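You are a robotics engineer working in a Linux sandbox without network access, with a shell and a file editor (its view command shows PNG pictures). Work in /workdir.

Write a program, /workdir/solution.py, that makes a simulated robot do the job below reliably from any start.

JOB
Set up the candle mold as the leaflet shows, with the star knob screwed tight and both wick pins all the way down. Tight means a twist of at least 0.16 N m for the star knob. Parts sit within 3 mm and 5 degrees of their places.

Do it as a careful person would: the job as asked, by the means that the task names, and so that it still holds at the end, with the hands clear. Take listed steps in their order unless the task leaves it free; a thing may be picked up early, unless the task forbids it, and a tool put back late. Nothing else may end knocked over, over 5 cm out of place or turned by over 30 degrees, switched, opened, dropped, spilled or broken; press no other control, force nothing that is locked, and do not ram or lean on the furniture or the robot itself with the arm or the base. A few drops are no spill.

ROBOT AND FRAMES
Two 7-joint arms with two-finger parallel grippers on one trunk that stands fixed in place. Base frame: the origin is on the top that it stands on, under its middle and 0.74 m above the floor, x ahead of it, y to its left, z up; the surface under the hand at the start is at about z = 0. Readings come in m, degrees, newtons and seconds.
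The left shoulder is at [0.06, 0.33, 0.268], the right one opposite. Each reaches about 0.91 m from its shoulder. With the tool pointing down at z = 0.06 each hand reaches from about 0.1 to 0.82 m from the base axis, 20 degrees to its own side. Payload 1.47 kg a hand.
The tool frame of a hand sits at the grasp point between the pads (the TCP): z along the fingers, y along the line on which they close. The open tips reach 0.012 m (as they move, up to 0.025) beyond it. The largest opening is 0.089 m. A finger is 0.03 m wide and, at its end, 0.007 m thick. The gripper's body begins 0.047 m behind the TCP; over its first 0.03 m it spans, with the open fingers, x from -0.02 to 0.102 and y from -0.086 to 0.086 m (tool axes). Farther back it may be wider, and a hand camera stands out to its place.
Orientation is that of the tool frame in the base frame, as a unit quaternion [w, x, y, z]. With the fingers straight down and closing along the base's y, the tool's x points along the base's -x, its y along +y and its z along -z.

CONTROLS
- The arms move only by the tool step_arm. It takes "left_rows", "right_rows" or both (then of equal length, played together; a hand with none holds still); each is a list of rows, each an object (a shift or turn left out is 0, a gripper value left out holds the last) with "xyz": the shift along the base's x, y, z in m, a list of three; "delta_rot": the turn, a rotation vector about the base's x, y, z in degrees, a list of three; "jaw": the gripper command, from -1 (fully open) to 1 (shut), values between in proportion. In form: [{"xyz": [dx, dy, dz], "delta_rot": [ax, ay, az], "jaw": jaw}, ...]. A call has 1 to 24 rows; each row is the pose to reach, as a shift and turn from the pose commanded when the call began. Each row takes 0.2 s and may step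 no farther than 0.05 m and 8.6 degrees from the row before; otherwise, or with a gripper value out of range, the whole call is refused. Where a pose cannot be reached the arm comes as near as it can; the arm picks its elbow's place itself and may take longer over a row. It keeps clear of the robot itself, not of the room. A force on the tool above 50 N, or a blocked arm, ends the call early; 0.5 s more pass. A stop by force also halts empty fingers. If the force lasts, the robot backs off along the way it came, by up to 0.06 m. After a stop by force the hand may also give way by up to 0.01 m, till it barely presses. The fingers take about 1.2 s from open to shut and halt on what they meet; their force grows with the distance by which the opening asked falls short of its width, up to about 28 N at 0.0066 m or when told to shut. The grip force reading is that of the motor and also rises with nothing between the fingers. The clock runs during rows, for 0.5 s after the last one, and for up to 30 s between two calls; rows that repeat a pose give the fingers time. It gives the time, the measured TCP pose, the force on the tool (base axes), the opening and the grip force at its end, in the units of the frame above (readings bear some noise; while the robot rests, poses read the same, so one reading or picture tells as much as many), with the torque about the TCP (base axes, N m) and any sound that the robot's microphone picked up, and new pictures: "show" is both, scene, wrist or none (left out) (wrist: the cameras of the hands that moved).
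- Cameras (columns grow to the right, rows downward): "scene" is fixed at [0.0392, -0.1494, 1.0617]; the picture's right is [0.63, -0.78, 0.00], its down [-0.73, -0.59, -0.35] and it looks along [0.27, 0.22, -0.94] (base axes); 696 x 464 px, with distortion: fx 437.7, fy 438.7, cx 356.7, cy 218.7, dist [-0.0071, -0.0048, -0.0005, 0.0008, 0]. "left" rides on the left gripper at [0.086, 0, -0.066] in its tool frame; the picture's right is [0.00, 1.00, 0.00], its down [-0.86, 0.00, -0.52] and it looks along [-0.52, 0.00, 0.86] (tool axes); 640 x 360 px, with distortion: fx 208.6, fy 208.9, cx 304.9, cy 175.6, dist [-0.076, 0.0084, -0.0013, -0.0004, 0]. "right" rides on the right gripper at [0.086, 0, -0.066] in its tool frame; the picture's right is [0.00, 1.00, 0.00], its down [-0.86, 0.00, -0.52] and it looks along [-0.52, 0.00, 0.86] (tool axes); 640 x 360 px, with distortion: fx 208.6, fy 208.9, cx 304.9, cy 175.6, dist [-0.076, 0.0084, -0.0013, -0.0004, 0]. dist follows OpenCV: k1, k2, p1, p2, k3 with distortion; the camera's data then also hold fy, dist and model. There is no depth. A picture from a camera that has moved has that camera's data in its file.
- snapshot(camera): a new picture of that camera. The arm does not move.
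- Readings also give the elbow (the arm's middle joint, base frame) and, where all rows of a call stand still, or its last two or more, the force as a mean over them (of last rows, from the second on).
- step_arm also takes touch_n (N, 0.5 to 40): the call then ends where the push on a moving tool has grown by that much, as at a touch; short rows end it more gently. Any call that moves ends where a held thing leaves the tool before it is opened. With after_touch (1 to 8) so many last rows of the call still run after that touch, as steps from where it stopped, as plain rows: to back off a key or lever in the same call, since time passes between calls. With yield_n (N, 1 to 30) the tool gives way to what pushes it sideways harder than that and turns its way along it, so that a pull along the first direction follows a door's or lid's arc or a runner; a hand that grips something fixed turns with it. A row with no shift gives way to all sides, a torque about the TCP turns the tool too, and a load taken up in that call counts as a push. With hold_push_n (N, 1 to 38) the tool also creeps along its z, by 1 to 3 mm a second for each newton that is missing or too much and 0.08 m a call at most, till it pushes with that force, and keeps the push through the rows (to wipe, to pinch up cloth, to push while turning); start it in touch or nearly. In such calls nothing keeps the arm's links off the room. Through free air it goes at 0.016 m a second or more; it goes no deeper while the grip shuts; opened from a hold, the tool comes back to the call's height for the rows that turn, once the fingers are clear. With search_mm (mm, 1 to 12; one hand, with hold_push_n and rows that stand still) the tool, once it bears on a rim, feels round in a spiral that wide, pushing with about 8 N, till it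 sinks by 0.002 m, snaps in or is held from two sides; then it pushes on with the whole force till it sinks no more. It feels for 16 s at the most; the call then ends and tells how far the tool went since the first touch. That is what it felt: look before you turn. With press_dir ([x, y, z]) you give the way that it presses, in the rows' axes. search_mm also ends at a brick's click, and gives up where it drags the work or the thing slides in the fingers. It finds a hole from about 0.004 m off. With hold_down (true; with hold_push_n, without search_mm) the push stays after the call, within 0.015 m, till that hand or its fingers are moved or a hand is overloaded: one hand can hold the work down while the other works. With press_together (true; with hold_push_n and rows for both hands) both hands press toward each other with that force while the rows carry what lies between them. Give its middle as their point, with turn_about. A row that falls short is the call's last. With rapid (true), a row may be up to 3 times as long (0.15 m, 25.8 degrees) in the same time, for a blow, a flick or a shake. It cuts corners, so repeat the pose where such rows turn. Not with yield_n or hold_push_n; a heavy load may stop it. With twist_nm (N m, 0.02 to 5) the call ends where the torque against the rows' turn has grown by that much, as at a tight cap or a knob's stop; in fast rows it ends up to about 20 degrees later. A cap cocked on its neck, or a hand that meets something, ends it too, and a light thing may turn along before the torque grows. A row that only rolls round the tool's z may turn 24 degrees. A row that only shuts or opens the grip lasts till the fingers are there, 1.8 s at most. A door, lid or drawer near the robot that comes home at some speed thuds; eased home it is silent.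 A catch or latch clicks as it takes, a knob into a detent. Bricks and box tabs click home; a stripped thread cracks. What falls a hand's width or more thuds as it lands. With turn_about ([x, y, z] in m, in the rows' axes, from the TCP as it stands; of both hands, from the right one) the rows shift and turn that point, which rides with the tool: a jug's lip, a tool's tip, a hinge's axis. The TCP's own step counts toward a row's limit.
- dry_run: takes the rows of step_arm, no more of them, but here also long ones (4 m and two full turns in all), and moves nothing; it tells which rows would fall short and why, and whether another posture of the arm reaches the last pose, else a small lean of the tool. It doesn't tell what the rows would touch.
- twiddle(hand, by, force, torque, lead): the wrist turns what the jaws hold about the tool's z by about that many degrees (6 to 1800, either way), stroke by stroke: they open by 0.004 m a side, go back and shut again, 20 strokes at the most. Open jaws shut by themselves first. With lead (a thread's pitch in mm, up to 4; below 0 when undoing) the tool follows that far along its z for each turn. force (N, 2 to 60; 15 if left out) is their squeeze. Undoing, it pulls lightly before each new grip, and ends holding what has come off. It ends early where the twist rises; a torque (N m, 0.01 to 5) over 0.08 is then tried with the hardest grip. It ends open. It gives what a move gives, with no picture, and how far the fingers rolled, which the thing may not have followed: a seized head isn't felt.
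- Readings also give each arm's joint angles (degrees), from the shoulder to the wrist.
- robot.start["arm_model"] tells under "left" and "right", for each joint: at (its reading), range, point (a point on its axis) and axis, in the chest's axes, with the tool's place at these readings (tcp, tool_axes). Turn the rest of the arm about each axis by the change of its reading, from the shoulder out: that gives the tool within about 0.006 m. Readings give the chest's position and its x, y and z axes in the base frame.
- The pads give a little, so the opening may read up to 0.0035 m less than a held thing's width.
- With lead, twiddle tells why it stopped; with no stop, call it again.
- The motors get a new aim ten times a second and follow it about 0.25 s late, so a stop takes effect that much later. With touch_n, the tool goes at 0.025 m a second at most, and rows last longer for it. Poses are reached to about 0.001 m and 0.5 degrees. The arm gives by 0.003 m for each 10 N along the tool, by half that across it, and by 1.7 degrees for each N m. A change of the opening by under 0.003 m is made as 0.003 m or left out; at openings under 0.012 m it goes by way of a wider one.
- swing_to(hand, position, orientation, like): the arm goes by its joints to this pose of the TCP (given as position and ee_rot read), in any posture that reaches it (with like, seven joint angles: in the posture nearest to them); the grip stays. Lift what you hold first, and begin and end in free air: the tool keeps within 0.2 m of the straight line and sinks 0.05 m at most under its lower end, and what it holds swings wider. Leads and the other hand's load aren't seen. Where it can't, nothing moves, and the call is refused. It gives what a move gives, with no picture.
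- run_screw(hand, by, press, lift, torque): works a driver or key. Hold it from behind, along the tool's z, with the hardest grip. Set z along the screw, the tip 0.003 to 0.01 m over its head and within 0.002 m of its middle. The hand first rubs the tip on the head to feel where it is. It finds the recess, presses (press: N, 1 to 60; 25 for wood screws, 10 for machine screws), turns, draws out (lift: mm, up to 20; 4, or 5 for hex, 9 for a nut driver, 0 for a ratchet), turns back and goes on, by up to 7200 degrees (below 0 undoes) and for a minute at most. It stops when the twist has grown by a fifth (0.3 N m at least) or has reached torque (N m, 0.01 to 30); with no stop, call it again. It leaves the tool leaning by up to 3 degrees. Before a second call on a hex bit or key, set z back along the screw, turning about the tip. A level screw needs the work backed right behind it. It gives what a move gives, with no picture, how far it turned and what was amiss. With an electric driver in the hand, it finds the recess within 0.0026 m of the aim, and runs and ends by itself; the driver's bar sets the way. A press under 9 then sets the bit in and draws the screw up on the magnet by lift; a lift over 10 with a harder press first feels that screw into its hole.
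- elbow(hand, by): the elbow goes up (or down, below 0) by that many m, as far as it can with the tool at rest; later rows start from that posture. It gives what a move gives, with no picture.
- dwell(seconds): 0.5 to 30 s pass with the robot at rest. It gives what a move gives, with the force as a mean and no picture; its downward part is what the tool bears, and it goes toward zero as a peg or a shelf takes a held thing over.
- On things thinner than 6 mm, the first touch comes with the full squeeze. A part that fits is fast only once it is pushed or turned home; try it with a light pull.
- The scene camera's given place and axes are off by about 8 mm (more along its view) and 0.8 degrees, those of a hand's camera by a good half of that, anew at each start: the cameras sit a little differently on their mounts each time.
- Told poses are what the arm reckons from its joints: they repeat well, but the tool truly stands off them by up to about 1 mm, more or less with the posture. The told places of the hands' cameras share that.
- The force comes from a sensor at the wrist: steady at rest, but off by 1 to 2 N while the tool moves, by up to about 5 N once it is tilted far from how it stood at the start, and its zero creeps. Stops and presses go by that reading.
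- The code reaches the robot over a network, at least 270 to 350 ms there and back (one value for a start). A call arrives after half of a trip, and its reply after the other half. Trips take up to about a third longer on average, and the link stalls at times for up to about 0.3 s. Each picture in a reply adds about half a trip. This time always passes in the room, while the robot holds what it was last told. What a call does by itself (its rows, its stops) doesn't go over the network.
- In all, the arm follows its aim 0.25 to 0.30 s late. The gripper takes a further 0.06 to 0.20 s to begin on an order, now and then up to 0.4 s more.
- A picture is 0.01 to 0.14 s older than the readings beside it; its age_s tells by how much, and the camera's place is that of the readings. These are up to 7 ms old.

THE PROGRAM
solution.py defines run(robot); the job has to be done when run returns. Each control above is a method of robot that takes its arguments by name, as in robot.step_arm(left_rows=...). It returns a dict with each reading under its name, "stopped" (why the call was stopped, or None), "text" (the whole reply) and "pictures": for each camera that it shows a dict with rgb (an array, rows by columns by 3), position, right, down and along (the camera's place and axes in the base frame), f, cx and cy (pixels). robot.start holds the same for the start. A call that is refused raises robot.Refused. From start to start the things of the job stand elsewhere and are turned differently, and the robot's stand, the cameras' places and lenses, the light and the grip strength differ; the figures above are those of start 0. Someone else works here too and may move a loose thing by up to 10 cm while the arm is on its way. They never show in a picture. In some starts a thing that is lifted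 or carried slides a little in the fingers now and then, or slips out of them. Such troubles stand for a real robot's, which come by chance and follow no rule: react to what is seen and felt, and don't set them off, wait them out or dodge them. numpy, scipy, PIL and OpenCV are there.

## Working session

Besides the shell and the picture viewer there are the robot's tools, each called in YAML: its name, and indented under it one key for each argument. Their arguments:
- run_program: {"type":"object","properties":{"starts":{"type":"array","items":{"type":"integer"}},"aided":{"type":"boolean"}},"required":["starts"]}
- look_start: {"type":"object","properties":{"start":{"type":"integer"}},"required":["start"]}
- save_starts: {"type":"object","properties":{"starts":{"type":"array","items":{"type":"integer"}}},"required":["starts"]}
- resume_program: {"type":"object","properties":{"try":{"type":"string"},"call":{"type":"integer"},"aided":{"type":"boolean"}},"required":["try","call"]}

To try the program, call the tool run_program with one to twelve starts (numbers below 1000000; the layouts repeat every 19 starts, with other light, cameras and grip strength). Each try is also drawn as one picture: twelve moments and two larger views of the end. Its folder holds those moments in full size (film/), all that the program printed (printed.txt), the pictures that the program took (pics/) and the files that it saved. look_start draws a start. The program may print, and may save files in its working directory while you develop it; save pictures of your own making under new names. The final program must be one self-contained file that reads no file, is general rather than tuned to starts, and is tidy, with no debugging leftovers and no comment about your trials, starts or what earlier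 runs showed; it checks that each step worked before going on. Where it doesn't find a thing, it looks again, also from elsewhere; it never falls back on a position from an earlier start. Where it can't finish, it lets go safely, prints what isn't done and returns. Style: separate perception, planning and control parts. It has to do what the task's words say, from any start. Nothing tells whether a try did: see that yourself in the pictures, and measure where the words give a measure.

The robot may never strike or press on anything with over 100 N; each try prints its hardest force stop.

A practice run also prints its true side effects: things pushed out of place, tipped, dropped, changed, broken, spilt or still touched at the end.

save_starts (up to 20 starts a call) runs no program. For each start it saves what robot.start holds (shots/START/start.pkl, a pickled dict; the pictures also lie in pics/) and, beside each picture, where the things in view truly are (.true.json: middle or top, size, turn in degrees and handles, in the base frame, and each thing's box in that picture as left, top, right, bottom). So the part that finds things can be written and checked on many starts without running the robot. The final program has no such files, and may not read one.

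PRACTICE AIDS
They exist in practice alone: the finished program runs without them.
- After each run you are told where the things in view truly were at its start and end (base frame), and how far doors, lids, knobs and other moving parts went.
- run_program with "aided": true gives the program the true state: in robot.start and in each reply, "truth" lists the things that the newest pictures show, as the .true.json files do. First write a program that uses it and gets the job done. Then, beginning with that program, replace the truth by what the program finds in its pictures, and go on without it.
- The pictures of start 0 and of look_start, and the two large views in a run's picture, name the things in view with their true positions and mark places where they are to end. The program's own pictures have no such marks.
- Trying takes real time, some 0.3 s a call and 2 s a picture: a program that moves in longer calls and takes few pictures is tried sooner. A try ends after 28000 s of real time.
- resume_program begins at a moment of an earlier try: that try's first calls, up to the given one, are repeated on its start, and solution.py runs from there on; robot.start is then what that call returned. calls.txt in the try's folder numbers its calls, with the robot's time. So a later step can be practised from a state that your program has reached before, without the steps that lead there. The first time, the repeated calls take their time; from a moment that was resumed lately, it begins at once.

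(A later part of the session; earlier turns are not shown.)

```bash
cd /workdir/dev && cat src/50_job.py
```

```text
# ======================================================================================================
# The job
# ======================================================================================================

STEPS = [("seal", -1), ("seal", 1), ("tube", -1), ("tube", 1), ("yoke", 0), ("knob", 0), ("pin", -1), ("pin", 1)]
TRIES_A_STEP = 10
PECKS = 0.0012 * np.array([(0, 0), (1, 0), (-1, 0), (0, 1), (0, -1), (2, 0), (-2, 0),
                           (1.2, 1.2), (-1.2, 1.2), (1.2, -1.2), (-1.2, -1.2), (3, 0), (-3, 0)])
THREAD_PITCH_MM, TIGHT_TWIST = 1.25, 0.22


@dataclass
class Hold:
    """A part in a hand: how it was taken, where it sits in the tool frame, and where it is to go."""
    side: str
    transfer: Transfer
    place: np.ndarray


class Job:
    def __init__(self, robot):
        self.hands = Hands(robot)
        self.arms = {side: Arm(side, robot.start) for side in SIDES}
        self.scene = Scene([arm.column(0.065) for arm in self.arms.values()])
        self.planner = Planner(self.arms, self.scene, self.hands.joints)
        self.mounts = {side: Mount(carry(invert(self.hands.pose(side)), robot.start["pictures"][side]["position"]))
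                       for side in SIDES}
        self.side = SIDES[0]
        self.hold = None
        self.way_back = []
        self.trying = None
        self.knob_tight = False

    # ---- Getting about and looking

    @property
    def mold(self):
        if not self.scene.of_kind("base"):
            raise Moved("the base is not where it was")
        return self.scene.of_kind("base")[0]

    def swing_to(self, side, goal):
        barred = []
        load = Thing(self.scene.held.kind, self.hold.place) if self.hold and self.hold.side == side else None
        while np.abs(self.hands.joints(side) - goal).max() > 2 and len(barred) < 5:
            space = self.planner.space(side, other_joints=self.hands.joints(OTHER[side]))
            path = plan_swings(space, self.hands.joints(side), goal, self.hands.opening(side), load, barred)
            if path is None:
                raise Trouble(f"no free way was found for the {side} arm")
            try:
                for joints in path:
                    leg = (self.hands.joints(side), joints)
                    self.hands.swing(self.arms[side], joints)
                return
            except Barred:
                barred.append(leg)
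        if barred:
            raise Trouble(f"the {side} arm cannot swing there")

    def park(self, side):
        if np.linalg.norm(self.hands.pose(side)[:3, 3] - self.arms[side].tool(self.planner.rest[side])[:3, 3]) > 0.02:
            self.swing_to(side, self.planner.rest[side])

    def travel(self, side, joints):
        self.park(OTHER[side])
        self.side = side
        self.swing_to(side, joints)

    def view(self, side):
        picture = self.hands.call("snapshot", camera=side)["pictures"][side]
        if self.hold:
            self.scene.held.pose = self.hands.pose(self.hold.side) @ self.hold.place
        return View(picture, self.mounts[side], self.hands.pose(side), self.hands.opening(side))

    def views_from(self, side, postures):
        """Takes a picture from each posture that the arm can get to."""
        for joints in postures:
            if joints is not None:
                try:
                    self.travel(side, joints)
                except Trouble as trouble:
                    print(f"A view is left out: {trouble}.")
                else:
                    yield self.view(side)

    def survey(self):
        """Finds the things from above, and learns how each camera sits by looking at the base from three sides."""
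        scene, planner = self.scene, self.planner
        scene.things, scene.calibrated = [], False
        planner.unseen = [box(0.8, 1.4, 0, 0.28, x=0.65)]
        rises = {side: max(0.38 - self.hands.height(side), 0) for side in SIDES}
        self.hands.call("step_arm", **{side + "_rows": [{"xyz": [0, 0, rises[side] * (i + 1) / 5]} for i in range(5)]
                                       for side in SIDES})
        overviews = [view for side in SIDES[::-1]
                     for view in self.views_from(side, [planner.posture(side, pose) for pose in overview_poses(side)])]
        scene.map_table(overviews)
        scene.discover(overviews, overviews, ("leaflet", "base", "board", "seal", "yoke"))
        if scene.missing("leaflet") or scene.missing("base"):
            raise Trouble("the leaflet or the base was not found")
        planner.unseen = [box(0.9, 1.4, 0, 0.135, x=0.6)]
        views = list(overviews)
        for side in SIDES:
            close = list(self.views_from(side, planner.round_views(side, self.mold.middle)))
            mount = self.mounts[side]
            mount.pose, mount.doubt = frame(), MOUNT_DOUBT
            if len(close) < 2 or not scene.calibrate(mount, [view for view in overviews if view.mount is mount] + close):
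                raise Moved("the views of the base do not agree")
            views += close
        scene.things, scene.calibrated, planner.unseen = [], True, []
        scene.discover(overviews, views)

    def search(self, needed):
        """Looks for whatever is missing, from one place after another, till the needed kinds are all found."""
        views = [self.view(self.side)]
        sides = (self.side, OTHER[self.side])
        more = (view for side in sides
                for view in self.views_from(side, [self.planner.posture(side, pose) for pose in search_poses(side)]))
        while views[-1] is not None:
            self.scene.discover(views[-2:], views, [kind for kind in KIT if self.scene.missing(kind)])
            if not any(self.scene.missing(kind) for kind in needed):
                return
            views.append(next(more, None))

    def look_at(self, target, earlier=()):
        """Measures the target, its neighbours and what the hand holds; ends the try if any has moved."""
        view = self.view(self.side)
        if self.hold:
            self.check_hold(view)
        if self.scene.update([*earlier, view], target.middle, target) > 0.007:
            raise Moved(f"things at the {target.kind} are not as they were")
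        return view

    # ---- Taking and letting go

    def check_hold(self, view):
        hold, tool = self.hold, self.hands.pose(self.hold.side)
        if self.slipped():
            raise Moved(f"the {self.scene.held.kind} slipped out")
        if not self.scene.measure_held(view, tool):
            print(f"The {self.scene.held.kind} does not show well in the hand.")
        hold.place = invert(tool) @ self.scene.held.pose

    def slipped(self):
        return self.hands.opening(self.hold.side) < 0.7 * self.hold.transfer.grasp.width

    def take(self, transfer):
        part, grasp, visit = transfer.part, transfer.grasp, transfer.take
        side, (above, near, at) = visit.side, visit.way_in
        planned = at @ invert(grasp.pose)
        self.travel(side, visit.joints)
        first = self.look_at(part)
        self.way_back = [above]
        self.hands.go(side, [near], opening=grasp.wide)
        self.look_at(part, [first])
        change = nearest_twin(part.kind, part.pose, planned) @ invert(planned)
        self.way_back = [change @ near, above]
        self.hands.go(side, [change @ near, change @ at], step=0.008, touch_n=5)
        tool = self.hands.pose(side)
        if not 0.8 * grasp.width < self.hands.grip(side, 0) < grasp.width + 0.005:
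            self.hands.grip(side, grasp.wide)
            raise Trouble(f"the fingers did not close on the {part.kind} as planned")
        self.hold, self.scene.held = Hold(side, transfer, invert(tool) @ change @ planned), part
        self.way_back = [moved(corner, (change @ at - at)[:3, 3]) for corner in visit.way_out]
        self.back_away()
        self.check_hold(self.view(side))

    def back_away(self):
        corners, self.way_back = self.way_back, []
        if corners:
            self.hands.move(self.side, corners)

    def let_go(self, visit):
        """Opens the fingers and draws them back; returns the part."""
        side, part = self.side, self.scene.held
        part.pose = self.hands.pose(side) @ self.hold.place
        self.hands.grip(side, self.hold.transfer.grasp.wide)
        self.hold = self.scene.held = None
        back = self.hands.pose(side) @ shift(z=-BACK_OFF)
        self.way_back = [visit.way_out[-1]]
        self.hands.move(side, [back], step=0.02)
        return part

    def plan_put(self, goal):
        hold = self.hold
        grasp = replace(hold.transfer.grasp, pose=invert(hold.place))
        return self.planner.put(hold.side, self.scene.held, grasp, goal, self.hands.joints(hold.side))

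    def set_down(self, goal=None):
        """Stands the held part on bare mat."""
        side, part = self.hold.side, self.scene.held
        goals = itertools.chain([goal] if goal else [], itertools.islice(self.planner.stopovers(part, part.middle), 12))
        visit = next(filter(None, map(self.plan_put, goals)), None)
        if visit is None:
            raise Trouble(f"no place was found to set the {part.kind} down")
        pose = visit.way_in[-1] @ self.hold.place
        self.travel(side, visit.joints)
        view = self.view(side)
        self.check_hold(view)
        if self.scene.update([view], pose[:3, 3]) > 0.007:
            raise Moved("things near the bare mat are not as they were")
        self.way_back = [visit.way_in[0]]
        self.hands.go(side, [moved(pose, 0.005 * UP) @ invert(self.hold.place)])
        self.hands.sink(side, 0.014, 0.001)
        self.let_go(visit)
        self.scene.update([self.view(side)], part.middle, part)
        self.back_away()

    # ---- Fitting

    def aim_for(self, step, like, view):
        """The pose of a part in its seat, turned about like another; a pin follows the yoke as it really lies."""
        kind, end = step
        seat = self.mold.pose @ seat_of(kind, end)
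        if kind == "pin":
            yoke = next(part for part in self.mold.fitted if part.kind == "yoke")
            share, pose = self.scene.measure_on(self.mold, yoke, view, 0.001)
            if share > 0.5:
                holes = carry(pose, [(-CAVITY_X, 0, YOKE[2]), (CAVITY_X, 0, YOKE[2])])
                seat[:2, 3] = holes[np.linalg.norm(holes - seat[:3, 3], axis=1).argmin(), :2]
        return nearest_twin(kind, seat, like, any_turn=kind == "knob")

    def lower(self, height):
        """Feels its way down toward a height of the hand; returns by how much it stays above that."""
        side = self.side
        for _ in range(4):
            start = self.hands.height(side)
            for goal, pace in ((start - 0.008, 0.001), (height + 0.008, 0.004), (height - 0.002, 0.001)):
                depth = self.hands.height(side) - goal
                if (start - height > 0.03 or goal < height) and depth > 0 and self.hands.sink(side, depth, pace):
                    break
            stop = self.hands.height(side)
            self.hands.press(side, 5)
            if self.hands.height(side) - height < 0.002 or stop - self.hands.height(side) < 0.001:
                break
        return self.hands.height(side) - height

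    def thread_takes(self):
        """Turns the knob onto the post under a light push, then tries it with a light pull."""
        side, hands = self.side, self.hands
        turn = min(float(self.arms[side].room_to_roll(hands.joints(side))), 200.0)
        hands.roll(side, turn, 12, hold_push_n=4, twist_nm=0.12)
        height = hands.height(side)
        for _ in range(8):
            hands.step(side, [{"xyz": [0, 0, 0.0008]}])
            if hands.force(side)[2] < -2.0:
                return True
            if hands.height(side) > height + 0.002:
                break
        hands.step(side, [{"xyz": [0, 0, 0.005]}])
        hands.roll(side, -turn, 20)
        return False

    def tighten(self, height):
        """Screws the knob down to where the hand is at this height, and checks the twist that it then takes."""
        side, hands = self.side, self.hands
        for _ in range(4):
            if hands.call("twiddle", hand=side, by=1800, lead=THREAD_PITCH_MM, torque=TIGHT_TWIST)["stopped"]:
                break
        for _ in range(3):
            if self.arms[side].room_to_roll(hands.joints(side)) < 30:
                hands.roll(side, -60, 20)
            idle = hands.twist(side)
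            hands.grip(side, 0)
            stopped = hands.roll(side, 24, 1, hold_push_n=8, twist_nm=TIGHT_TWIST)
            self.knob_tight = bool(stopped) and hands.twist(side) - idle > 0.18 and hands.height(side) - height < 0.003
            hands.grip(side, self.hold.transfer.grasp.wide)
            if self.knob_tight:
                return

    def insert(self, step, like):
        """Lowers the held part into its seat; where it lands on a rim, it tries again a little to the side."""
        side, kind, entry = self.side, step[0], ENTRY_DEPTH[step[0]]
        for peck in PECKS:
            seat = self.aim_for(step, like, self.look_at(self.mold))
            ahead = unit(self.hands.pose(side)[:3, 0] * (1, 1, 0))
            tool = moved(seat, peck[0] * ahead + peck[1] * np.cross(UP, ahead)) @ invert(self.hold.place)
            self.hands.settle(side, moved(tool, (entry + 0.003) * UP), self.hold.place[:3, 3])
            self.way_back = [moved(tool, (entry + 0.012) * UP), self.way_back[-1]]
            if kind == "knob":
                self.lower(tool[2, 3] + entry)
                if self.thread_takes():
                    self.tighten(tool[2, 3])
                    return
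            elif self.lower(tool[2, 3]) < 0.003:
                return
            self.hands.move(side, [moved(tool, (entry + 0.006) * UP)], step=0.01)
        raise Trouble(f"the {kind} does not go in")

    def deliver(self, step):
        """Puts the held part into its seat and checks that it sits there; sets it down if it is held unsuitably."""
        side, kind, goal = self.hold.side, self.scene.held.kind, self.hold.transfer.goal
        seat = Goal(self.mold.pose @ seat_of(*step), True)
        visit = self.plan_put(seat) if kind == step[0] else None
        if visit is None:
            return self.set_down(None if goal.on_mold else goal)
        like = visit.way_in[-1] @ self.hold.place
        self.travel(side, visit.joints)
        seat = self.aim_for(step, like, self.look_at(self.mold))
        self.way_back = [visit.way_in[0]]
        self.hands.go(side, [moved(seat, (ENTRY_DEPTH[kind] + 0.01) * UP) @ invert(self.hold.place)])
        self.insert(step, like)
        part = self.let_go(visit)
        self.confirm(part, step)
        self.back_away()

    def confirm(self, part, step):
        """Counts a part as fitted if the camera finds it in its seat; otherwise it is a loose part again."""
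        mold, view = self.mold, self.view(self.side)
        seat = nearest_twin(part.kind, seat_of(*step), invert(mold.pose) @ part.pose, any_turn=part.kind == "knob")
        fitted = Thing(part.kind, seat)
        self.scene.things.remove(part)
        mold.fitted.append(fitted)
        self.scene.update([view], mold.middle, mold)
        share, pose = self.scene.measure_on(mold, fitted, view, 0.003)
        self.report(part.kind, share, invert(mold.pose @ seat) @ pose)
        if part.kind != "knob" and (share < 0.3 or fitted.gap_to(invert(mold.pose) @ pose) > 0.005):
            mold.fitted.remove(fitted)
            if share > 0.3:
                self.scene.things.append(Thing(part.kind, pose, 9 * DRIFT))
            raise Trouble(f"the {part.kind} does not sit in its place")

    def report(self, *what):
        pass

    # ---- The order of things

    def steps_left(self):
        fitted = [part for mold in self.scene.of_kind("base") for part in mold.fitted] or self.scene.last_fitted
        done = {(part.kind, round(part.pose[0, 3] / CAVITY_X)) for part in fitted}
        return [step for step in STEPS if step not in done]

    def work_on(self, step):
        if not self.scene.calibrated:
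            self.survey()
        if any(self.scene.missing(kind) for kind in KIT):
            self.search(("base", step[0]))
        if not self.hold:
            parts = self.scene.of_kind(step[0])
            if not parts:
                raise Trouble(f"no {step[0]} was found")
            transfer = self.planner.fetch(parts, Goal(self.mold.pose @ seat_of(*step), True))
            self.trying = (step[0], transfer.take.side, transfer.grasp.pitch)
            self.take(transfer)
        self.deliver(step)

    def recover(self):
        if self.hold and self.slipped():
            self.scene.lose(self.scene.held)
            self.hold = self.scene.held = None
        self.back_away()

    def assemble(self):
        tries = Counter()
        while self.steps_left() and tries[self.steps_left()[0]] < TRIES_A_STEP:
            step, self.trying = self.steps_left()[0], None
            tries[step] += 1
            try:
                self.work_on(step)
            except Trouble as trouble:
                print(f"At the {step[0]}: {trouble}.")
                self.planner.setbacks[self.trying] += 0 if isinstance(trouble, Moved) else 3
                self.recover()

    def finish(self):
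        """Sets down what is still held, takes the hands away and tells how the job stands."""
        for action in [self.set_down] * bool(self.hold) + [lambda: self.park(self.side)]:
            try:
                action()
            except Trouble as trouble:
                print(f"While clearing away: {trouble}.")
                self.recover()
        left = [f"a {kind} is not fitted" for kind, _ in self.steps_left()]
        left += ["the knob is not tight"] * (not self.knob_tight)
        print("Not done: " + ", ".join(left) + "." if left else "The mold is set up.")


def run(robot):
    job = Job(robot)
    job.assemble()
    job.finish()
```

```bash
cd /workdir/dev && cat src/20_perception.py
```

```text
# ======================================================================================================
# Perception
# ======================================================================================================

MAT_COLOUR = np.array([0.62, 1.0, 0.955], np.float32)
MOUNT_DOUBT = spread(0.005, 0.6)
PROBE_STEP = 0.5


def paint_match(paint, colours):
    """How well colours, scaled so that the mat has MAT_COLOUR, match a paint (the last is "mat"): from 0 to 1."""
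    if paint.startswith("not "):
        return 1 - paint_match(paint[4:], colours)
    red, green, blue = np.moveaxis(colours, -1, 0)
    top = np.maximum(np.maximum(red, green), blue) + 0.08
    cool, warm = (green - red) / top, (green - blue) / top
    if paint == "red":
        return ramp(cool, -0.25, -0.45) * ramp(warm, 0.25, 0.15)
    if paint == "yellow":
        return ramp(warm, 0.2, 0.35) * ramp(cool, -0.45, -0.3)
    if paint == "blue":
        return ramp(warm, -0.1, -0.22) * ramp(cool, 0.1, 0.2)
    if paint == "pale":
        return ramp(top, 1.1, 1.4) * ramp(cool, 0.22, 0.12) * ramp(warm - cool, 0.2, 0.1)
    if paint == "slate":
        bluish = ramp(warm - cool, 0.03, -0.05) * ramp(top, 1.6, 1.3) * ramp(warm, -0.3, -0.2)
        black = np.maximum(ramp(top, 0.55, 0.4) * ramp(warm - cool, 0.2, 0.1), ramp(top, 0.36, 0.26))
        return ramp(cool, 0.26, 0.18) * np.maximum(bluish, black)
    if paint == "dark":
        return ramp(top, 0.9, 0.6) * ramp(cool, 0.26, 0.18)
    return ramp(cool, 0.12, 0.26) * ramp(warm, -0.2, -0.1)


@dataclass(eq=False)
class Mount:
    """A hand camera's given place in the tool frame, and the correction of its pose with the doubt about that."""
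    place: np.ndarray
    pose: np.ndarray = field(default_factory=frame)
    doubt: np.ndarray = field(default_factory=MOUNT_DOUBT.copy)


class View:
    """One picture of a hand's camera."""

    def __init__(self, picture, mount, tool, opening):
        self.mount = mount
        self.given = frame(np.array([picture[axis] for axis in ("right", "down", "along")]).T, carry(tool, mount.place))
        self.focal = np.array([picture["f"], picture.get("fy", picture["f"])])
        self.centre = np.array([picture["cx"], picture["cy"]])
        self.lens = picture.get("dist", [0.0] * 5)
        self.hand = [solid.at(tool) for solid in hand_solids(opening)]
        self.rgb = np.ascontiguousarray(picture["rgb"])
        sparse = self.rgb[::4, ::4].reshape(-1, 3).astype(np.float32)
        green = sparse[:, 1]
        mat = (green - sparse[:, 0] > 0.2 * (green + 10)) & (np.abs(green - sparse[:, 2]) < 0.25 * green)
        self.gain = MAT_COLOUR / np.median(sparse[mat], 0) if mat.mean() > 0.02 else np.float32(1 / 110)

    @property
    def camera(self):
        return self.given @ self.mount.pose

    def pixels(self, points):
        local = carry(invert(self.camera), points)
        x, y = np.clip(local[..., :2] / np.maximum(local[..., 2:], 1e-4), -4, 4).T
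        k1, k2, p1, p2, k3 = self.lens
        square = x * x + y * y
        scale = 1 + square * (k1 + square * (k2 + square * k3))
        return np.stack([x * scale + 2 * p1 * x * y + p2 * (square + 2 * x * x),
                         y * scale + 2 * p2 * x * y + p1 * (square + 2 * y * y)]).T * self.focal + self.centre

    def sees(self, points, solids):
        """Which points lie in the picture and are hidden neither by the hand nor by the solids."""
        pixels, eye = self.pixels(points), self.camera[:3, 3]
        seen = ((pixels > 3) & (pixels < np.array(self.rgb.shape[1::-1]) - 4)).all(1)
        if seen.any():
            sight = unit(points[seen].mean(0) - eye)
            width = np.arccos(np.clip((unit(points[seen] - eye) @ sight).min(), -1, 1))
            for solid in self.hand + solids:
                away, size = solid.pose[:3, 3] - eye, np.linalg.norm(solid.half)
                distance = np.linalg.norm(away)
                if size > distance or np.arccos(away @ sight / distance) < width + np.arcsin(size / distance):
                    seen[seen] = ~solid.blocks(eye, points[seen])
        return seen

    def colours(self, pixels):
        """The scaled colours at a two-dimensional array of pixels."""
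        return cv2.remap(self.rgb, pixels.astype(np.float32), None, cv2.INTER_LINEAR,
                         borderMode=cv2.BORDER_REPLICATE) * self.gain


def walk_round(corners, flat, spacing):
    """Evenly spaced places on a closed line: as points in space, their directions and points in the picture."""
    lengths = np.linalg.norm(np.roll(flat, -1, 0) - flat, axis=1) + 1e-9
    ends = np.cumsum(lengths)
    count = int(np.clip(ends[-1] / spacing, 8, 240))
    places = (np.arange(count) + 0.5) * ends[-1] / count
    side = np.searchsorted(ends, places)
    share = ((ends[side] - places) / lengths[side])[:, None]
    ahead = (side + 1) % len(corners)
    return (share * corners[side] + (1 - share) * corners[ahead], unit(corners[ahead] - corners[side]),
            share * flat[side] + (1 - share) * flat[ahead])


def contour(view, kind, pose):
    """The edges that a part shows: points, their directions, points on their inner side, and their paints."""
    to_camera, pixel = invert(view.camera), 1 / view.focal[0]
    hulls, edges = [], []

    def flatten(points):
        local = carry(to_camera, points)
        return local[:, :2] / np.maximum(local[:, 2:], 0.005)

    for paint, lump in LUMPS[kind]:
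        points = carry(pose, lump)
        flat = flatten(points)
        hull = cv2.convexHull(np.float32(flat * 1000), returnPoints=False)[:, 0]
        hulls.append((paint, points[hull], flat[hull]))
    for paint, corners, flat in hulls:
        points, directions, places = walk_round(corners, flat, 2.5 * pixel)
        outer = np.ones(len(points), bool)
        for _, _, other in hulls:
            if other is not flat:
                outward = unit(np.roll(other, -1, 0) - other)[:, ::-1] * (1, -1)
                outer &= (places @ outward.T - (other * outward).sum(1)).max(1) > 0.5 * pixel
        edges.append((points[outer], directions[outer], 0 * points[outer] + corners.mean(0), [paint] * outer.sum()))
    for rim, face, side in RIMS.get(kind, []):
        corners = carry(pose, rim)
        if face * pose[:3, 2] @ unit(view.camera[:3, 3] - corners.mean(0)) > 0.2:
            points, directions, _ = walk_round(corners, flatten(corners), 2.5 * pixel)
            inner = points + 0.001 * side * np.cross(pose[:3, 2], directions)
            edges.append((points, directions, inner, ["rim"] * len(points)))
    return [np.concatenate(column) for column in zip(*edges)]


def find_edges(view, kind, pose, solids, reach):
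    """Looks for a part's edges within reach (pixels) of where its pose puts them.

    Returns the edge points, how each moves across its edge in the picture (pixels per m), how far off it
    was found, and how sure that is.
    """
    points, directions, inner, paints = contour(view, kind, pose)
    seen = view.sees(points, solids)
    if seen.sum() < 4:
        return np.zeros((0, 3)), np.zeros((0, 3)), np.zeros(0), np.zeros(0)
    points, directions, inner, paints = points[seen], directions[seen], inner[seen], paints[seen]
    pixels = view.pixels(points)
    slopes = np.stack([view.pixels(points + 1e-5 * axis) - pixels for axis in np.eye(3)], -1) / 1e-5
    along = unit(np.einsum("nij,nj->ni", slopes, directions))
    normals = along[:, ::-1] * (1, -1)
    normals *= np.sign(np.einsum("ni,nij,nj->n", normals, slopes, points - inner))[:, None]
    steps = np.arange(-reach - 2, reach + 2.01, PROBE_STEP)
    probes = pixels[:, None] + steps[:, None] * normals[:, None]
    profile = sum(view.colours(probes + beside * along[:, None]) for beside in (-0.7, 0, 0.7)) / 3
    change = profile[:, 5:-3] - profile[:, 3:-5]
    inside, outside, steps = profile[:, :-8], profile[:, 8:], steps[4:-4]
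    strength = np.linalg.norm(change, axis=2)
    sure = 0.6 * ramp(strength, 0.04, 0.2)
    for paint in set(paints) - {"metal"}:
        rows = paints == paint
        if paint == "rim":
            strength[rows] = np.maximum(-change[rows].sum(2) / np.sqrt(3), 0)
            sure[rows] = ramp(strength[rows], 0.04, 0.3)
        else:
            sure[rows] = paint_match(paint, inside[rows]) * (1 - paint_match(paint, outside[rows]))
    peaks = (strength[:, 1:-1] >= strength[:, :-2]) & (strength[:, 1:-1] >= strength[:, 2:])
    merit = peaks * (np.sqrt(strength) * sure * np.exp(-0.7 * (steps / reach) ** 2))[:, 1:-1]
    rows, best = np.arange(len(points)), merit.argmax(1) + 1
    before, peak, after = (strength[rows, best + i] for i in (-1, 0, 1))
    offsets = steps[best] + PROBE_STEP * np.clip(0.5 * (after - before) / (2 * peak - before - after + 1e-6), -1, 1)
    return points, np.einsum("ni,nij->nj", normals, slopes), offsets, sure[rows, best] * (merit.max(1) > 0)


def fit(things, views, others, reaches, mounts=()):
    """Moves the things (and corrects the given camera mounts) till their edges match the views.

    Each pose starts from its doubt and ends with a smaller one. Returns for each thing the share of its edges
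    that were confirmed, and how many edges it should show.
    """
    unknowns = list(things) + list(mounts)
    slot = {item: np.arange(6) + 6 * i for i, item in enumerate(unknowns)}
    prior = block_diag(*[np.linalg.inv(item.doubt) for item in unknowns])
    total = np.zeros(len(prior))
    for reach in reaches:
        blocks = []
        pivots = {item: item.middle if item in things else np.zeros(3) for item in unknowns}
        members = [(thing, kind, pose, [solid.at(pose) for solid in SOLIDS[kind]])
                   for thing in list(things) + [other for other in others if other not in things]
                   for kind, pose in thing.members()]
        for view, (thing, kind, pose, own) in itertools.product(views, members):
            if thing in things:
                solids = [solid for member in members if member[3] is not own for solid in member[3]]
                points, slopes, offsets, sure = find_edges(view, kind, pose, solids, reach)
                jacobian, columns = np.hstack([slopes, np.cross(points - pivots[thing], slopes)]), slot[thing]
                if view.mount in mounts:
                    axes, eye = view.given[:3, :3], view.given[:3, 3]
                    jacobian = np.hstack([jacobian, -slopes @ axes, -np.cross(points - eye, slopes) @ axes])
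                    columns = np.r_[columns, slot[view.mount]]
                blocks.append((thing, columns, jacobian, offsets, sure))
        step = np.zeros(len(prior))
        for scale in np.array([0.6, 0.4, 0.25, 0.25]) * reach:
            normal, pull = prior.copy(), -prior @ total
            for _, columns, jacobian, offsets, sure in blocks:
                weights = sure / (1 + ((offsets - jacobian @ step[columns]) / max(scale, 0.6)) ** 2) ** 2
                # Blur makes all edges of a part seem a little too far out or in; that share is left aside.
                weighted = jacobian.T * weights
                weighted -= np.outer(weighted.sum(1), weights) / (weights.sum() + 12)
                normal[np.ix_(columns, columns)] += weighted @ jacobian
                pull[columns] += weighted @ offsets
            step = np.linalg.solve(normal, pull)
        total += step
        for item in unknowns:
            item.pose = nudged(item.pose, step[slot[item]], pivots[item])
    doubt, confirmed, shown = np.linalg.inv(normal), dict.fromkeys(things, 0.0), dict.fromkeys(things, 0)
    for item in unknowns:
        item.doubt = doubt[np.ix_(slot[item], slot[item])]
    for thing, columns, jacobian, offsets, sure in blocks:
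        confirmed[thing] += sure @ np.exp(-(offsets - jacobian @ step[columns]) ** 2 / 2)
        shown[thing] += len(sure)
    return [(confirmed[thing] / max(shown[thing], 1), shown[thing]) for thing in things]
```

```bash
cd /workdir/dev && cat src/25_scene.py
```

```text
@dataclass
class Patch:
    """A level area at some height, maybe with a hole, that shows a paint."""
    height: float
    paint: str
    area: Solid
    hole: Solid = None


@dataclass
class Sign:
    """How a thing shows from above: patches round the anchor, a point of the thing, which rests in an attitude.

    The patches are tried in the turns given, on a map with this step.
    """
    patches: list
    anchor: tuple
    attitudes: list
    turns: range = range(1)
    step: float = 0.004


def blot(height, paint, around, size, gap):
    """A round or oblong patch of one paint in a band of another."""
    def area(more):
        return drum(size[0] / 2 + more, -1, 1) if len(size) == 1 else box(size[0] + 2 * more, size[1] + 2 * more, -1, 1)
    return [Patch(height, paint, area(0)), Patch(height, around, area(gap + 0.012), area(gap))]


def leaflet_patches():
    def strip(height, length):
        return box(length, 0.024, -1, 1, y=height * np.tan(np.radians(LEAFLET_LEAN)))
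    return ([Patch(height, "pale", strip(height, LEAFLET_WIDTH - 0.02)) for height in (0.03, 0.13, 0.23)]
            + [Patch(0.0, "mat", strip(-0.04, LEAFLET_WIDTH)), Patch(0.30, "not pale", strip(0.30, LEAFLET_WIDTH)),
               Patch(0.13, "not pale", strip(0.13, LEAFLET_WIDTH + 0.07), strip(0.13, LEAFLET_WIDTH + 0.01))])


def attitudes(turns=(0,), tilts=(0,), rolls=(0,)):
    return [spin("z", turn) @ spin("y", tilt) @ spin("z", roll)
            for turn, tilt, roll in itertools.product(turns, tilts, rolls)]


KIT = {"leaflet": 1, "base": 1, "board": 2, "tube": 2, "seal": 2, "yoke": 1, "pin": 2, "knob": 1}
FLAT_LYING = ("leaflet", "base", "board")
HALF_ROUND, COMPASS = range(0, 180, 6), range(0, 360, 30)
TUBE_MIDDLE = (0, 0, TUBE_LENGTH / 2)
SIGNS = {
    "leaflet": [Sign(leaflet_patches(), (0, 0, 0), attitudes(), range(0, 360, 5), 0.01)],
    "base": [Sign(blot(PLATE[2], "pale", "mat", PLATE[:2], 0.003), (0, 0, 0), attitudes((0, 180)), HALF_ROUND, 0.005)],
    "board": [Sign(blot(BOARD[2], "not mat", "mat", BOARD[:2], 0.003), (0, 0, 0), attitudes(), HALF_ROUND, 0.005)],
    "tube": [Sign(blot(0.09, "dark", "not dark", (0.038,), 0.003), (0, 0, TUBE_LENGTH), attitudes()),
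             Sign(blot(0.04, "not mat", "mat", (TUBE_LENGTH, 0.04), 0.006), TUBE_MIDDLE, attitudes(tilts=(90,)),
                  HALF_ROUND),
             Sign(blot(0.045, "pale", "not pale", (TUBE_LENGTH, 0.024), 0.008), TUBE_MIDDLE, attitudes(tilts=(90,)),
                  HALF_ROUND)],
    "seal": [Sign(blot(0.02, "red", "not red", (0.044,), 0.008), (0, 0, FLANGE_TOP),
                  attitudes(tilts=(0, 180)) + attitudes(COMPASS[::3], (18,)))],
    "yoke": [Sign(blot(0.02, "yellow", "not yellow", YOKE[:2], 0.006), (0, 0, BOSS_HEIGHT),
                  list(spin("x", (0, 90, 180, 270))), HALF_ROUND)],
    "pin": [Sign(blot(0.12, "blue", "not blue", (0.014,), 0.006), (0, 0, 0.11), attitudes()),
            Sign(blot(0.012, "blue", "not blue", (0.016,), 0.006), (0, 0, 0.107), attitudes(range(0, 360, 10), (87,)))],
    "knob": [Sign(blot(0.02, "slate", "not slate", (0.028,), 0.008), (0, 0, 0.014),
                  attitudes((0, 20, 40), (0, 180)) + attitudes(COMPASS, (50, 90), (30,)))],
}
DRIFT = spread((0.001, 0.001, 0.0001), (0.03, 0.03, 1))
TABLE_MIDDLE, TABLE_SPAN = np.array([0.5, 0.0, 0.0]), np.array([0.5, 0.66])


def square_grid(span, step):
    """Points in rows and columns, up to span (in x and y) from the origin."""
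    xs, ys = (step * np.arange(-count, count + 1) for count in np.broadcast_to(span / step, 2).astype(int))
    return np.stack(np.meshgrid(xs, ys, [0.0], indexing="ij"), -1)[:, :, 0]


def paint_maps(views, points, paints, solids):
    """How well a grid of points matches each paint, the nearer views counting more; and which points show."""
    known, matches = np.zeros(points.shape[:2]), {paint: 0 for paint in paints}
    for view in views:
        seen = view.sees(points.reshape(-1, 3), solids).reshape(known.shape)
        weight = seen / ((points - view.camera[:3, 3]) ** 2).sum(2)
        colours = view.colours(view.pixels(points))
        known += weight
        for paint in matches:
            matches[paint] += weight * paint_match(paint, colours)
    return {paint: np.float32(match / (known + 1e-6)) for paint, match in matches.items()}, np.float32(known > 0)


def sightings(views, sign, solids, middle, span):
    """Places within span of the middle where the views show a sign, best first: (pose, how well it matches)."""
    size = max(np.linalg.norm(np.abs(patch.area.pose[:2, 3]) + patch.area.half[:2]) for patch in sign.patches)
    places, cells = middle * (1, 1, 0) + square_grid(span, sign.step), square_grid(size, sign.step)
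    scores = np.ones((len(sign.turns),) + places.shape[:2], np.float32)
    for height in {patch.height for patch in sign.patches}:
        patches = [patch for patch in sign.patches if patch.height == height]
        matches, known = paint_maps(views, places + height * UP, [patch.paint for patch in patches], solids)
        for (score, turn), patch in itertools.product(zip(scores, sign.turns), patches):
            turned = carry(spin("z", -turn), cells)
            mask = (patch.area.distance(turned) < 0) & (patch.hole.distance(turned) > 0 if patch.hole else True)
            match, seen = (cv2.filter2D(values, -1, np.float32(mask / mask.sum()), borderType=cv2.BORDER_CONSTANT)
                           for values in (matches[patch.paint], known))
            score *= np.clip(match / np.maximum(seen, 0.7), 0, 1) ** (2 / len(sign.patches))
    best = scores.max(0)
    while best.max() > 0.12:
        row, column = np.unravel_index(best.argmax(), best.shape)
        place = places[row, column]
        yield shift(*place) @ spin("z", sign.turns[scores[:, row, column].argmax()]), float(best[row, column])
        best[np.linalg.norm(places - place, axis=2) < 0.02 + size / 4] = 0


class Scene:
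    """What is known of the table and the things on it."""

    def __init__(self, columns):
        self.things = []
        self.robot = MAST + columns
        self.outline = self.bare_spots = None
        self.calibrated = False
        self.held = None
        self.last_fitted = []

    def of_kind(self, kind):
        return [thing for thing in self.things if thing.kind == kind]

    def missing(self, kind):
        return KIT[kind] - sum(member == kind for thing in self.things for member, _ in thing.members())

    def solids(self, without=None):
        return self.robot + [solid for thing in self.things if thing is not without for solid in thing.solids()]

    def map_table(self, views):
        """Finds the outline of the mat, and places on it with bare mat all round."""
        places = TABLE_MIDDLE + square_grid(TABLE_SPAN, 0.005)
        matches, _ = paint_maps(views, places, ["mat"], self.robot)
        mat = cv2.medianBlur(np.uint8(matches["mat"] > 0.5), 5)
        count, labels, stats, _ = cv2.connectedComponentsWithStats(mat)
        if count < 2:
            raise Trouble("the mat is not in view")
        areas = stats[1:, cv2.CC_STAT_AREA]
        mat = np.isin(labels, 1 + np.flatnonzero(areas > 0.15 * areas.max()))
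        self.outline = cv2.convexHull(np.float32(places[mat][:, :2]))
        self.bare_spots = places[::4, ::4][cv2.erode(np.uint8(mat), np.ones((15, 15)))[::4, ::4] > 0]

    def floor_under(self, points, margin=0.0):
        """The height of the mat, a board or the base plate under each point; they count as wider by the margin."""
        floor = np.zeros(len(points))
        for thing in self.of_kind("board") + self.of_kind("base"):
            plate = thing.solids()[0]
            floor[plate.distance(points * (1, 1, 0) + plate.half[2] * UP) < margin] = 2 * plate.half[2]
        return floor

    def odds_of(self, guess):
        """How likely a pose is before looking: most parts stand upright, and none floats or cuts into a board."""
        if guess.kind in FLAT_LYING:
            return 1.0
        points = guess.points()
        sunk, lifted = ((points[:, 2] - self.floor_under(points, margin)).min() for margin in (-0.002, 0.002))
        odds = np.interp(guess.tilt, (1.5, 3, 120, 150), (1.0, 0.9, 0.9, 0.8))
        return odds * (0.6 if sunk < -0.004 or lifted > 0.004 else 1.0)

    def resting(self, kind, pose):
        """Guesses at a thing, with the doubt of a first sighting: the pose at each height at which it could rest."""
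        guess = Thing(kind, pose, spread((0.012, 0.012, 0.0003), (0.1, 0.1, 7)))
        heights = set(self.floor_under(pose[:3, 3] + ring(0.012, 8)))
        if kind in FLAT_LYING:
            heights = {0.0}
        elif kind == "pin" and guess.tilt < 1:
            heights, guess.doubt = {PIN_IN_HOLDER}, spread((0.012, 0.012, 0.0003), 0.3)
        elif guess.tilt >= 1:
            points, guess.doubt = guess.points(), spread((0.012, 0.012, 0.002), 7)
            heights = {round(pose[2, 3] + (floor - points[:, 2]).max(), 3)
                       for floor in (min(heights), self.floor_under(points))}
        return [Thing(kind, moved(pose, (height - pose[2, 3]) * UP), guess.doubt) for height in heights]

    def best_guess(self, guesses, views, without):
        """Fits each guess to the nearest views that show it; returns the best one's merit and that guess."""
        points, solids = guesses[0].points()[::7] + 0.002 * UP, self.solids(without)
        worth = [view.sees(points, solids).mean() ** 2 / np.linalg.norm(view.camera[:3, 3] - points.mean(0))
                 for view in views]
        views = [views[i] for i in np.argsort(worth)[::-1][:3 if self.calibrated else 1] if worth[i] > 0]
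        others = [thing for thing in self.things if thing is not without]
        reach = 14 if guesses[0].kind == "leaflet" else 8
        for used, reaches, keep in ((views[:1], (reach, 4), 5), (views, (reach / 2, 3, 2), 1)):
            merits = []
            for guess in guesses:
                doubt = guess.doubt
                (share, shown), = fit([guess], used, others, reaches)
                merits.append(self.odds_of(guess) * share * ramp(shown, 0, 20))
                guess.doubt = guess.doubt if keep == 1 else doubt
            guesses = [guesses[i] for i in np.argsort(merits)[::-1][:keep]]
        return max(merits), guesses[0]

    def candidates(self, kind, count, overviews, views, old=None):
        """The likeliest new things of a kind, best first, with their merits; near an old one, if that is given."""
        middle, span = (old.middle, 0.11 + np.ptp(old.points(), axis=0).max() / 2) if old else (TABLE_MIDDLE, TABLE_SPAN)
        found = []
        for sign in SIGNS[kind]:
            on_table = ((place, match) for place, match in sightings(overviews, sign, self.solids(old), middle, span)
                        if cv2.pointPolygonTest(self.outline, place[:2, 3].tolist(), False) > 0)
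            first = 0
            for place, match in itertools.islice(on_table, count + 2):
                first = max(first, match)
                if match < 0.35 * first:
                    break
                poses = [place @ attitude for attitude in sign.attitudes]
                guesses = [guess for pose in poses
                           for guess in self.resting(kind, moved(pose, -pose[:3, :3] @ sign.anchor * (1, 1, 0)))]
                for guess in guesses if kind == "base" else ():
                    guess.fitted = old.fitted if old else self.last_fitted
                merit, guess = self.best_guess(guesses, views, old)
                guess.info = (round(merit, 2), round(match, 2))
                found.append((merit + match, merit, guess))
        self.debug[kind] = [guess for _, _, guess in found]
        for total, merit, guess in sorted(found, key=lambda entry: -entry[0]):
            if merit > 0.15 and total > 0.85 and all(np.linalg.norm(guess.middle - other.middle) > 0.03
                                   for other in self.of_kind(kind) if other is not old):
                yield merit, guess

    def discover(self, overviews, views, kinds=tuple(KIT)):
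        """Looks all over the table for the things that are missing, and adds those that it finds."""
        for kind in kinds:
            count = self.missing(kind)
            for _, thing in itertools.islice(self.candidates(kind, count, overviews, views), count):
                self.things.append(thing)
                if kind == "pin" and thing.tilt < 10:
                    self.things.append(Thing("holder", shift(*thing.pose[:2, 3])))

    def calibrate(self, mount, views):
        """Corrects a camera's mount from views of the same things; returns whether all views agree on the base."""
        marks = [thing for thing in self.things if thing.kind not in ("leaflet", "holder") and thing.tilt < 1]
        for mark in marks:
            mark.doubt = spread((0.01, 0.01, 0.0003), (0.1, 0.1, 5))
        fit(marks, views, self.things, (14, 9, 6, 4, 3, 2, 2), [mount])
        base = self.of_kind("base")[0]
        checks = [fit([Thing("base", base.pose, base.doubt)], [view], [], (2,))[0] for view in views]
        self.checks = checks
        return all(share > 0.35 for share, shown in checks if shown > 100)

    def shows(self, thing, view):
        """Whether enough of a thing is in view to tell if it is there."""
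        points = np.vstack([solid.surface() for solid in thing.solids()]) * (1, 1, 0.95) + 0.002 * UP
        return view.sees(points, self.solids(thing)).mean() > 0.5

    def follow(self, thing, view, old):
        """Fits a new guess at the old thing to one view; returns its confirmed share and that guess."""
        guess = Thing(thing.kind, thing.pose, thing.doubt + DRIFT, thing.fitted)
        if thing.kind in FLAT_LYING:
            guess.pose, guess.doubt = shift(*thing.pose[:2, 3]) @ spin("z", heading(thing.pose)), 9 * DRIFT
        (share, _), = fit([guess], [view], [other for other in self.things if other is not old], (5, 3, 2))
        return share, guess

    def refind(self, thing, views):
        """The best of a thing's known pose and of what the newest view shows near it."""
        known = Thing(thing.kind, thing.pose, thing.doubt + 9 * DRIFT, thing.fitted)
        options = [self.best_guess([known], views, thing)]
        options += itertools.islice(self.candidates(thing.kind, 1, views[-1:], views, thing), 1)
        return max(options, key=lambda option: option[0])[1]

    def update(self, views, focus, target=None):
        """Checks the things near the focus, and most closely the target, in the newest view.

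        Things that are gone are taken off the list. Returns how far any of them has moved.
        """
        view, farthest = views[-1], 0.0
        for thing in sorted(self.things, key=lambda thing: thing is not target):
            if thing is not target and (thing is self.held or thing.kind == "holder" or not self.shows(thing, view)
                                        or np.linalg.norm((thing.middle - focus)[:2]) > 0.22):
                continue
            closely = thing is target and thing.kind != "base"
            share, guess = self.follow(self.refind(thing, views) if closely else thing, view, thing)
            if share < 0.35:
                share, guess = self.follow(self.refind(thing, [view]), view, thing)
            self.shares[thing] = share
            if share > 0.25:
                farthest = max(farthest, thing.gap_to(guess.pose) / (3 if thing.kind in ("leaflet", "board") else 1))
                thing.pose, thing.doubt = guess.pose, guess.doubt
            elif thing.kind not in ("leaflet", "board"):
                self.lose(thing)
                farthest = np.inf
        return farthest

    def lose(self, thing):
        self.things.remove(thing)
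        if thing.kind == "base":
            self.last_fitted = thing.fitted

    def measure_held(self, view, tool):
        """Fits the held part; it is taken to have slid or swivelled between the pads only where that fits better."""
        part, others = self.held, [thing for thing in self.things if thing is not self.held]
        pads, fits = tool @ shift(z=0.015), []
        for slide, swivel, reaches, odds in ((0.0002, 0.2, (4, 2), 1.0), (0.003, 0.4, (8, 4, 2), 0.9),
                                             (0.003, 4.0, (8, 4, 2), 0.8), (0.012, 12.0, (18, 10, 5, 3, 2), 0.7)):
            doubt = spread_about(pads, (slide / 12, 0.001, 0), (0.4, swivel, 0.4), part.middle)
            guess = Thing(part.kind, part.pose, doubt + spread((0.0001, 0.0001, slide), 0))
            (share, _), = fit([guess], [view], others, reaches)
            fits.append((odds * share, guess))
        self.fits = [round(merit, 2) for merit, _ in fits]
        merit, guess = max(fits, key=lambda entry: entry[0])
        if merit > 0.2:
            part.pose = guess.pose
        return merit > 0.2

    def measure_on(self, mold, part, view, play):
        """Fits a part on the mold by itself, within a play (m); returns its confirmed share and its pose."""
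        guess = Thing(part.kind, mold.pose @ part.pose, spread(play * np.array([1, 1, 0.3]), play * 600))
        rest = Thing("base", mold.pose, fitted=[other for other in mold.fitted if other is not part])
        others = [thing for thing in self.things if thing is not mold] + [rest]
        (share, shown), = fit([guess], [view], others, (6, 3, 2))
        return share * ramp(shown, 0, 20), guess.pose

    debug = {}
    shares = {}
```

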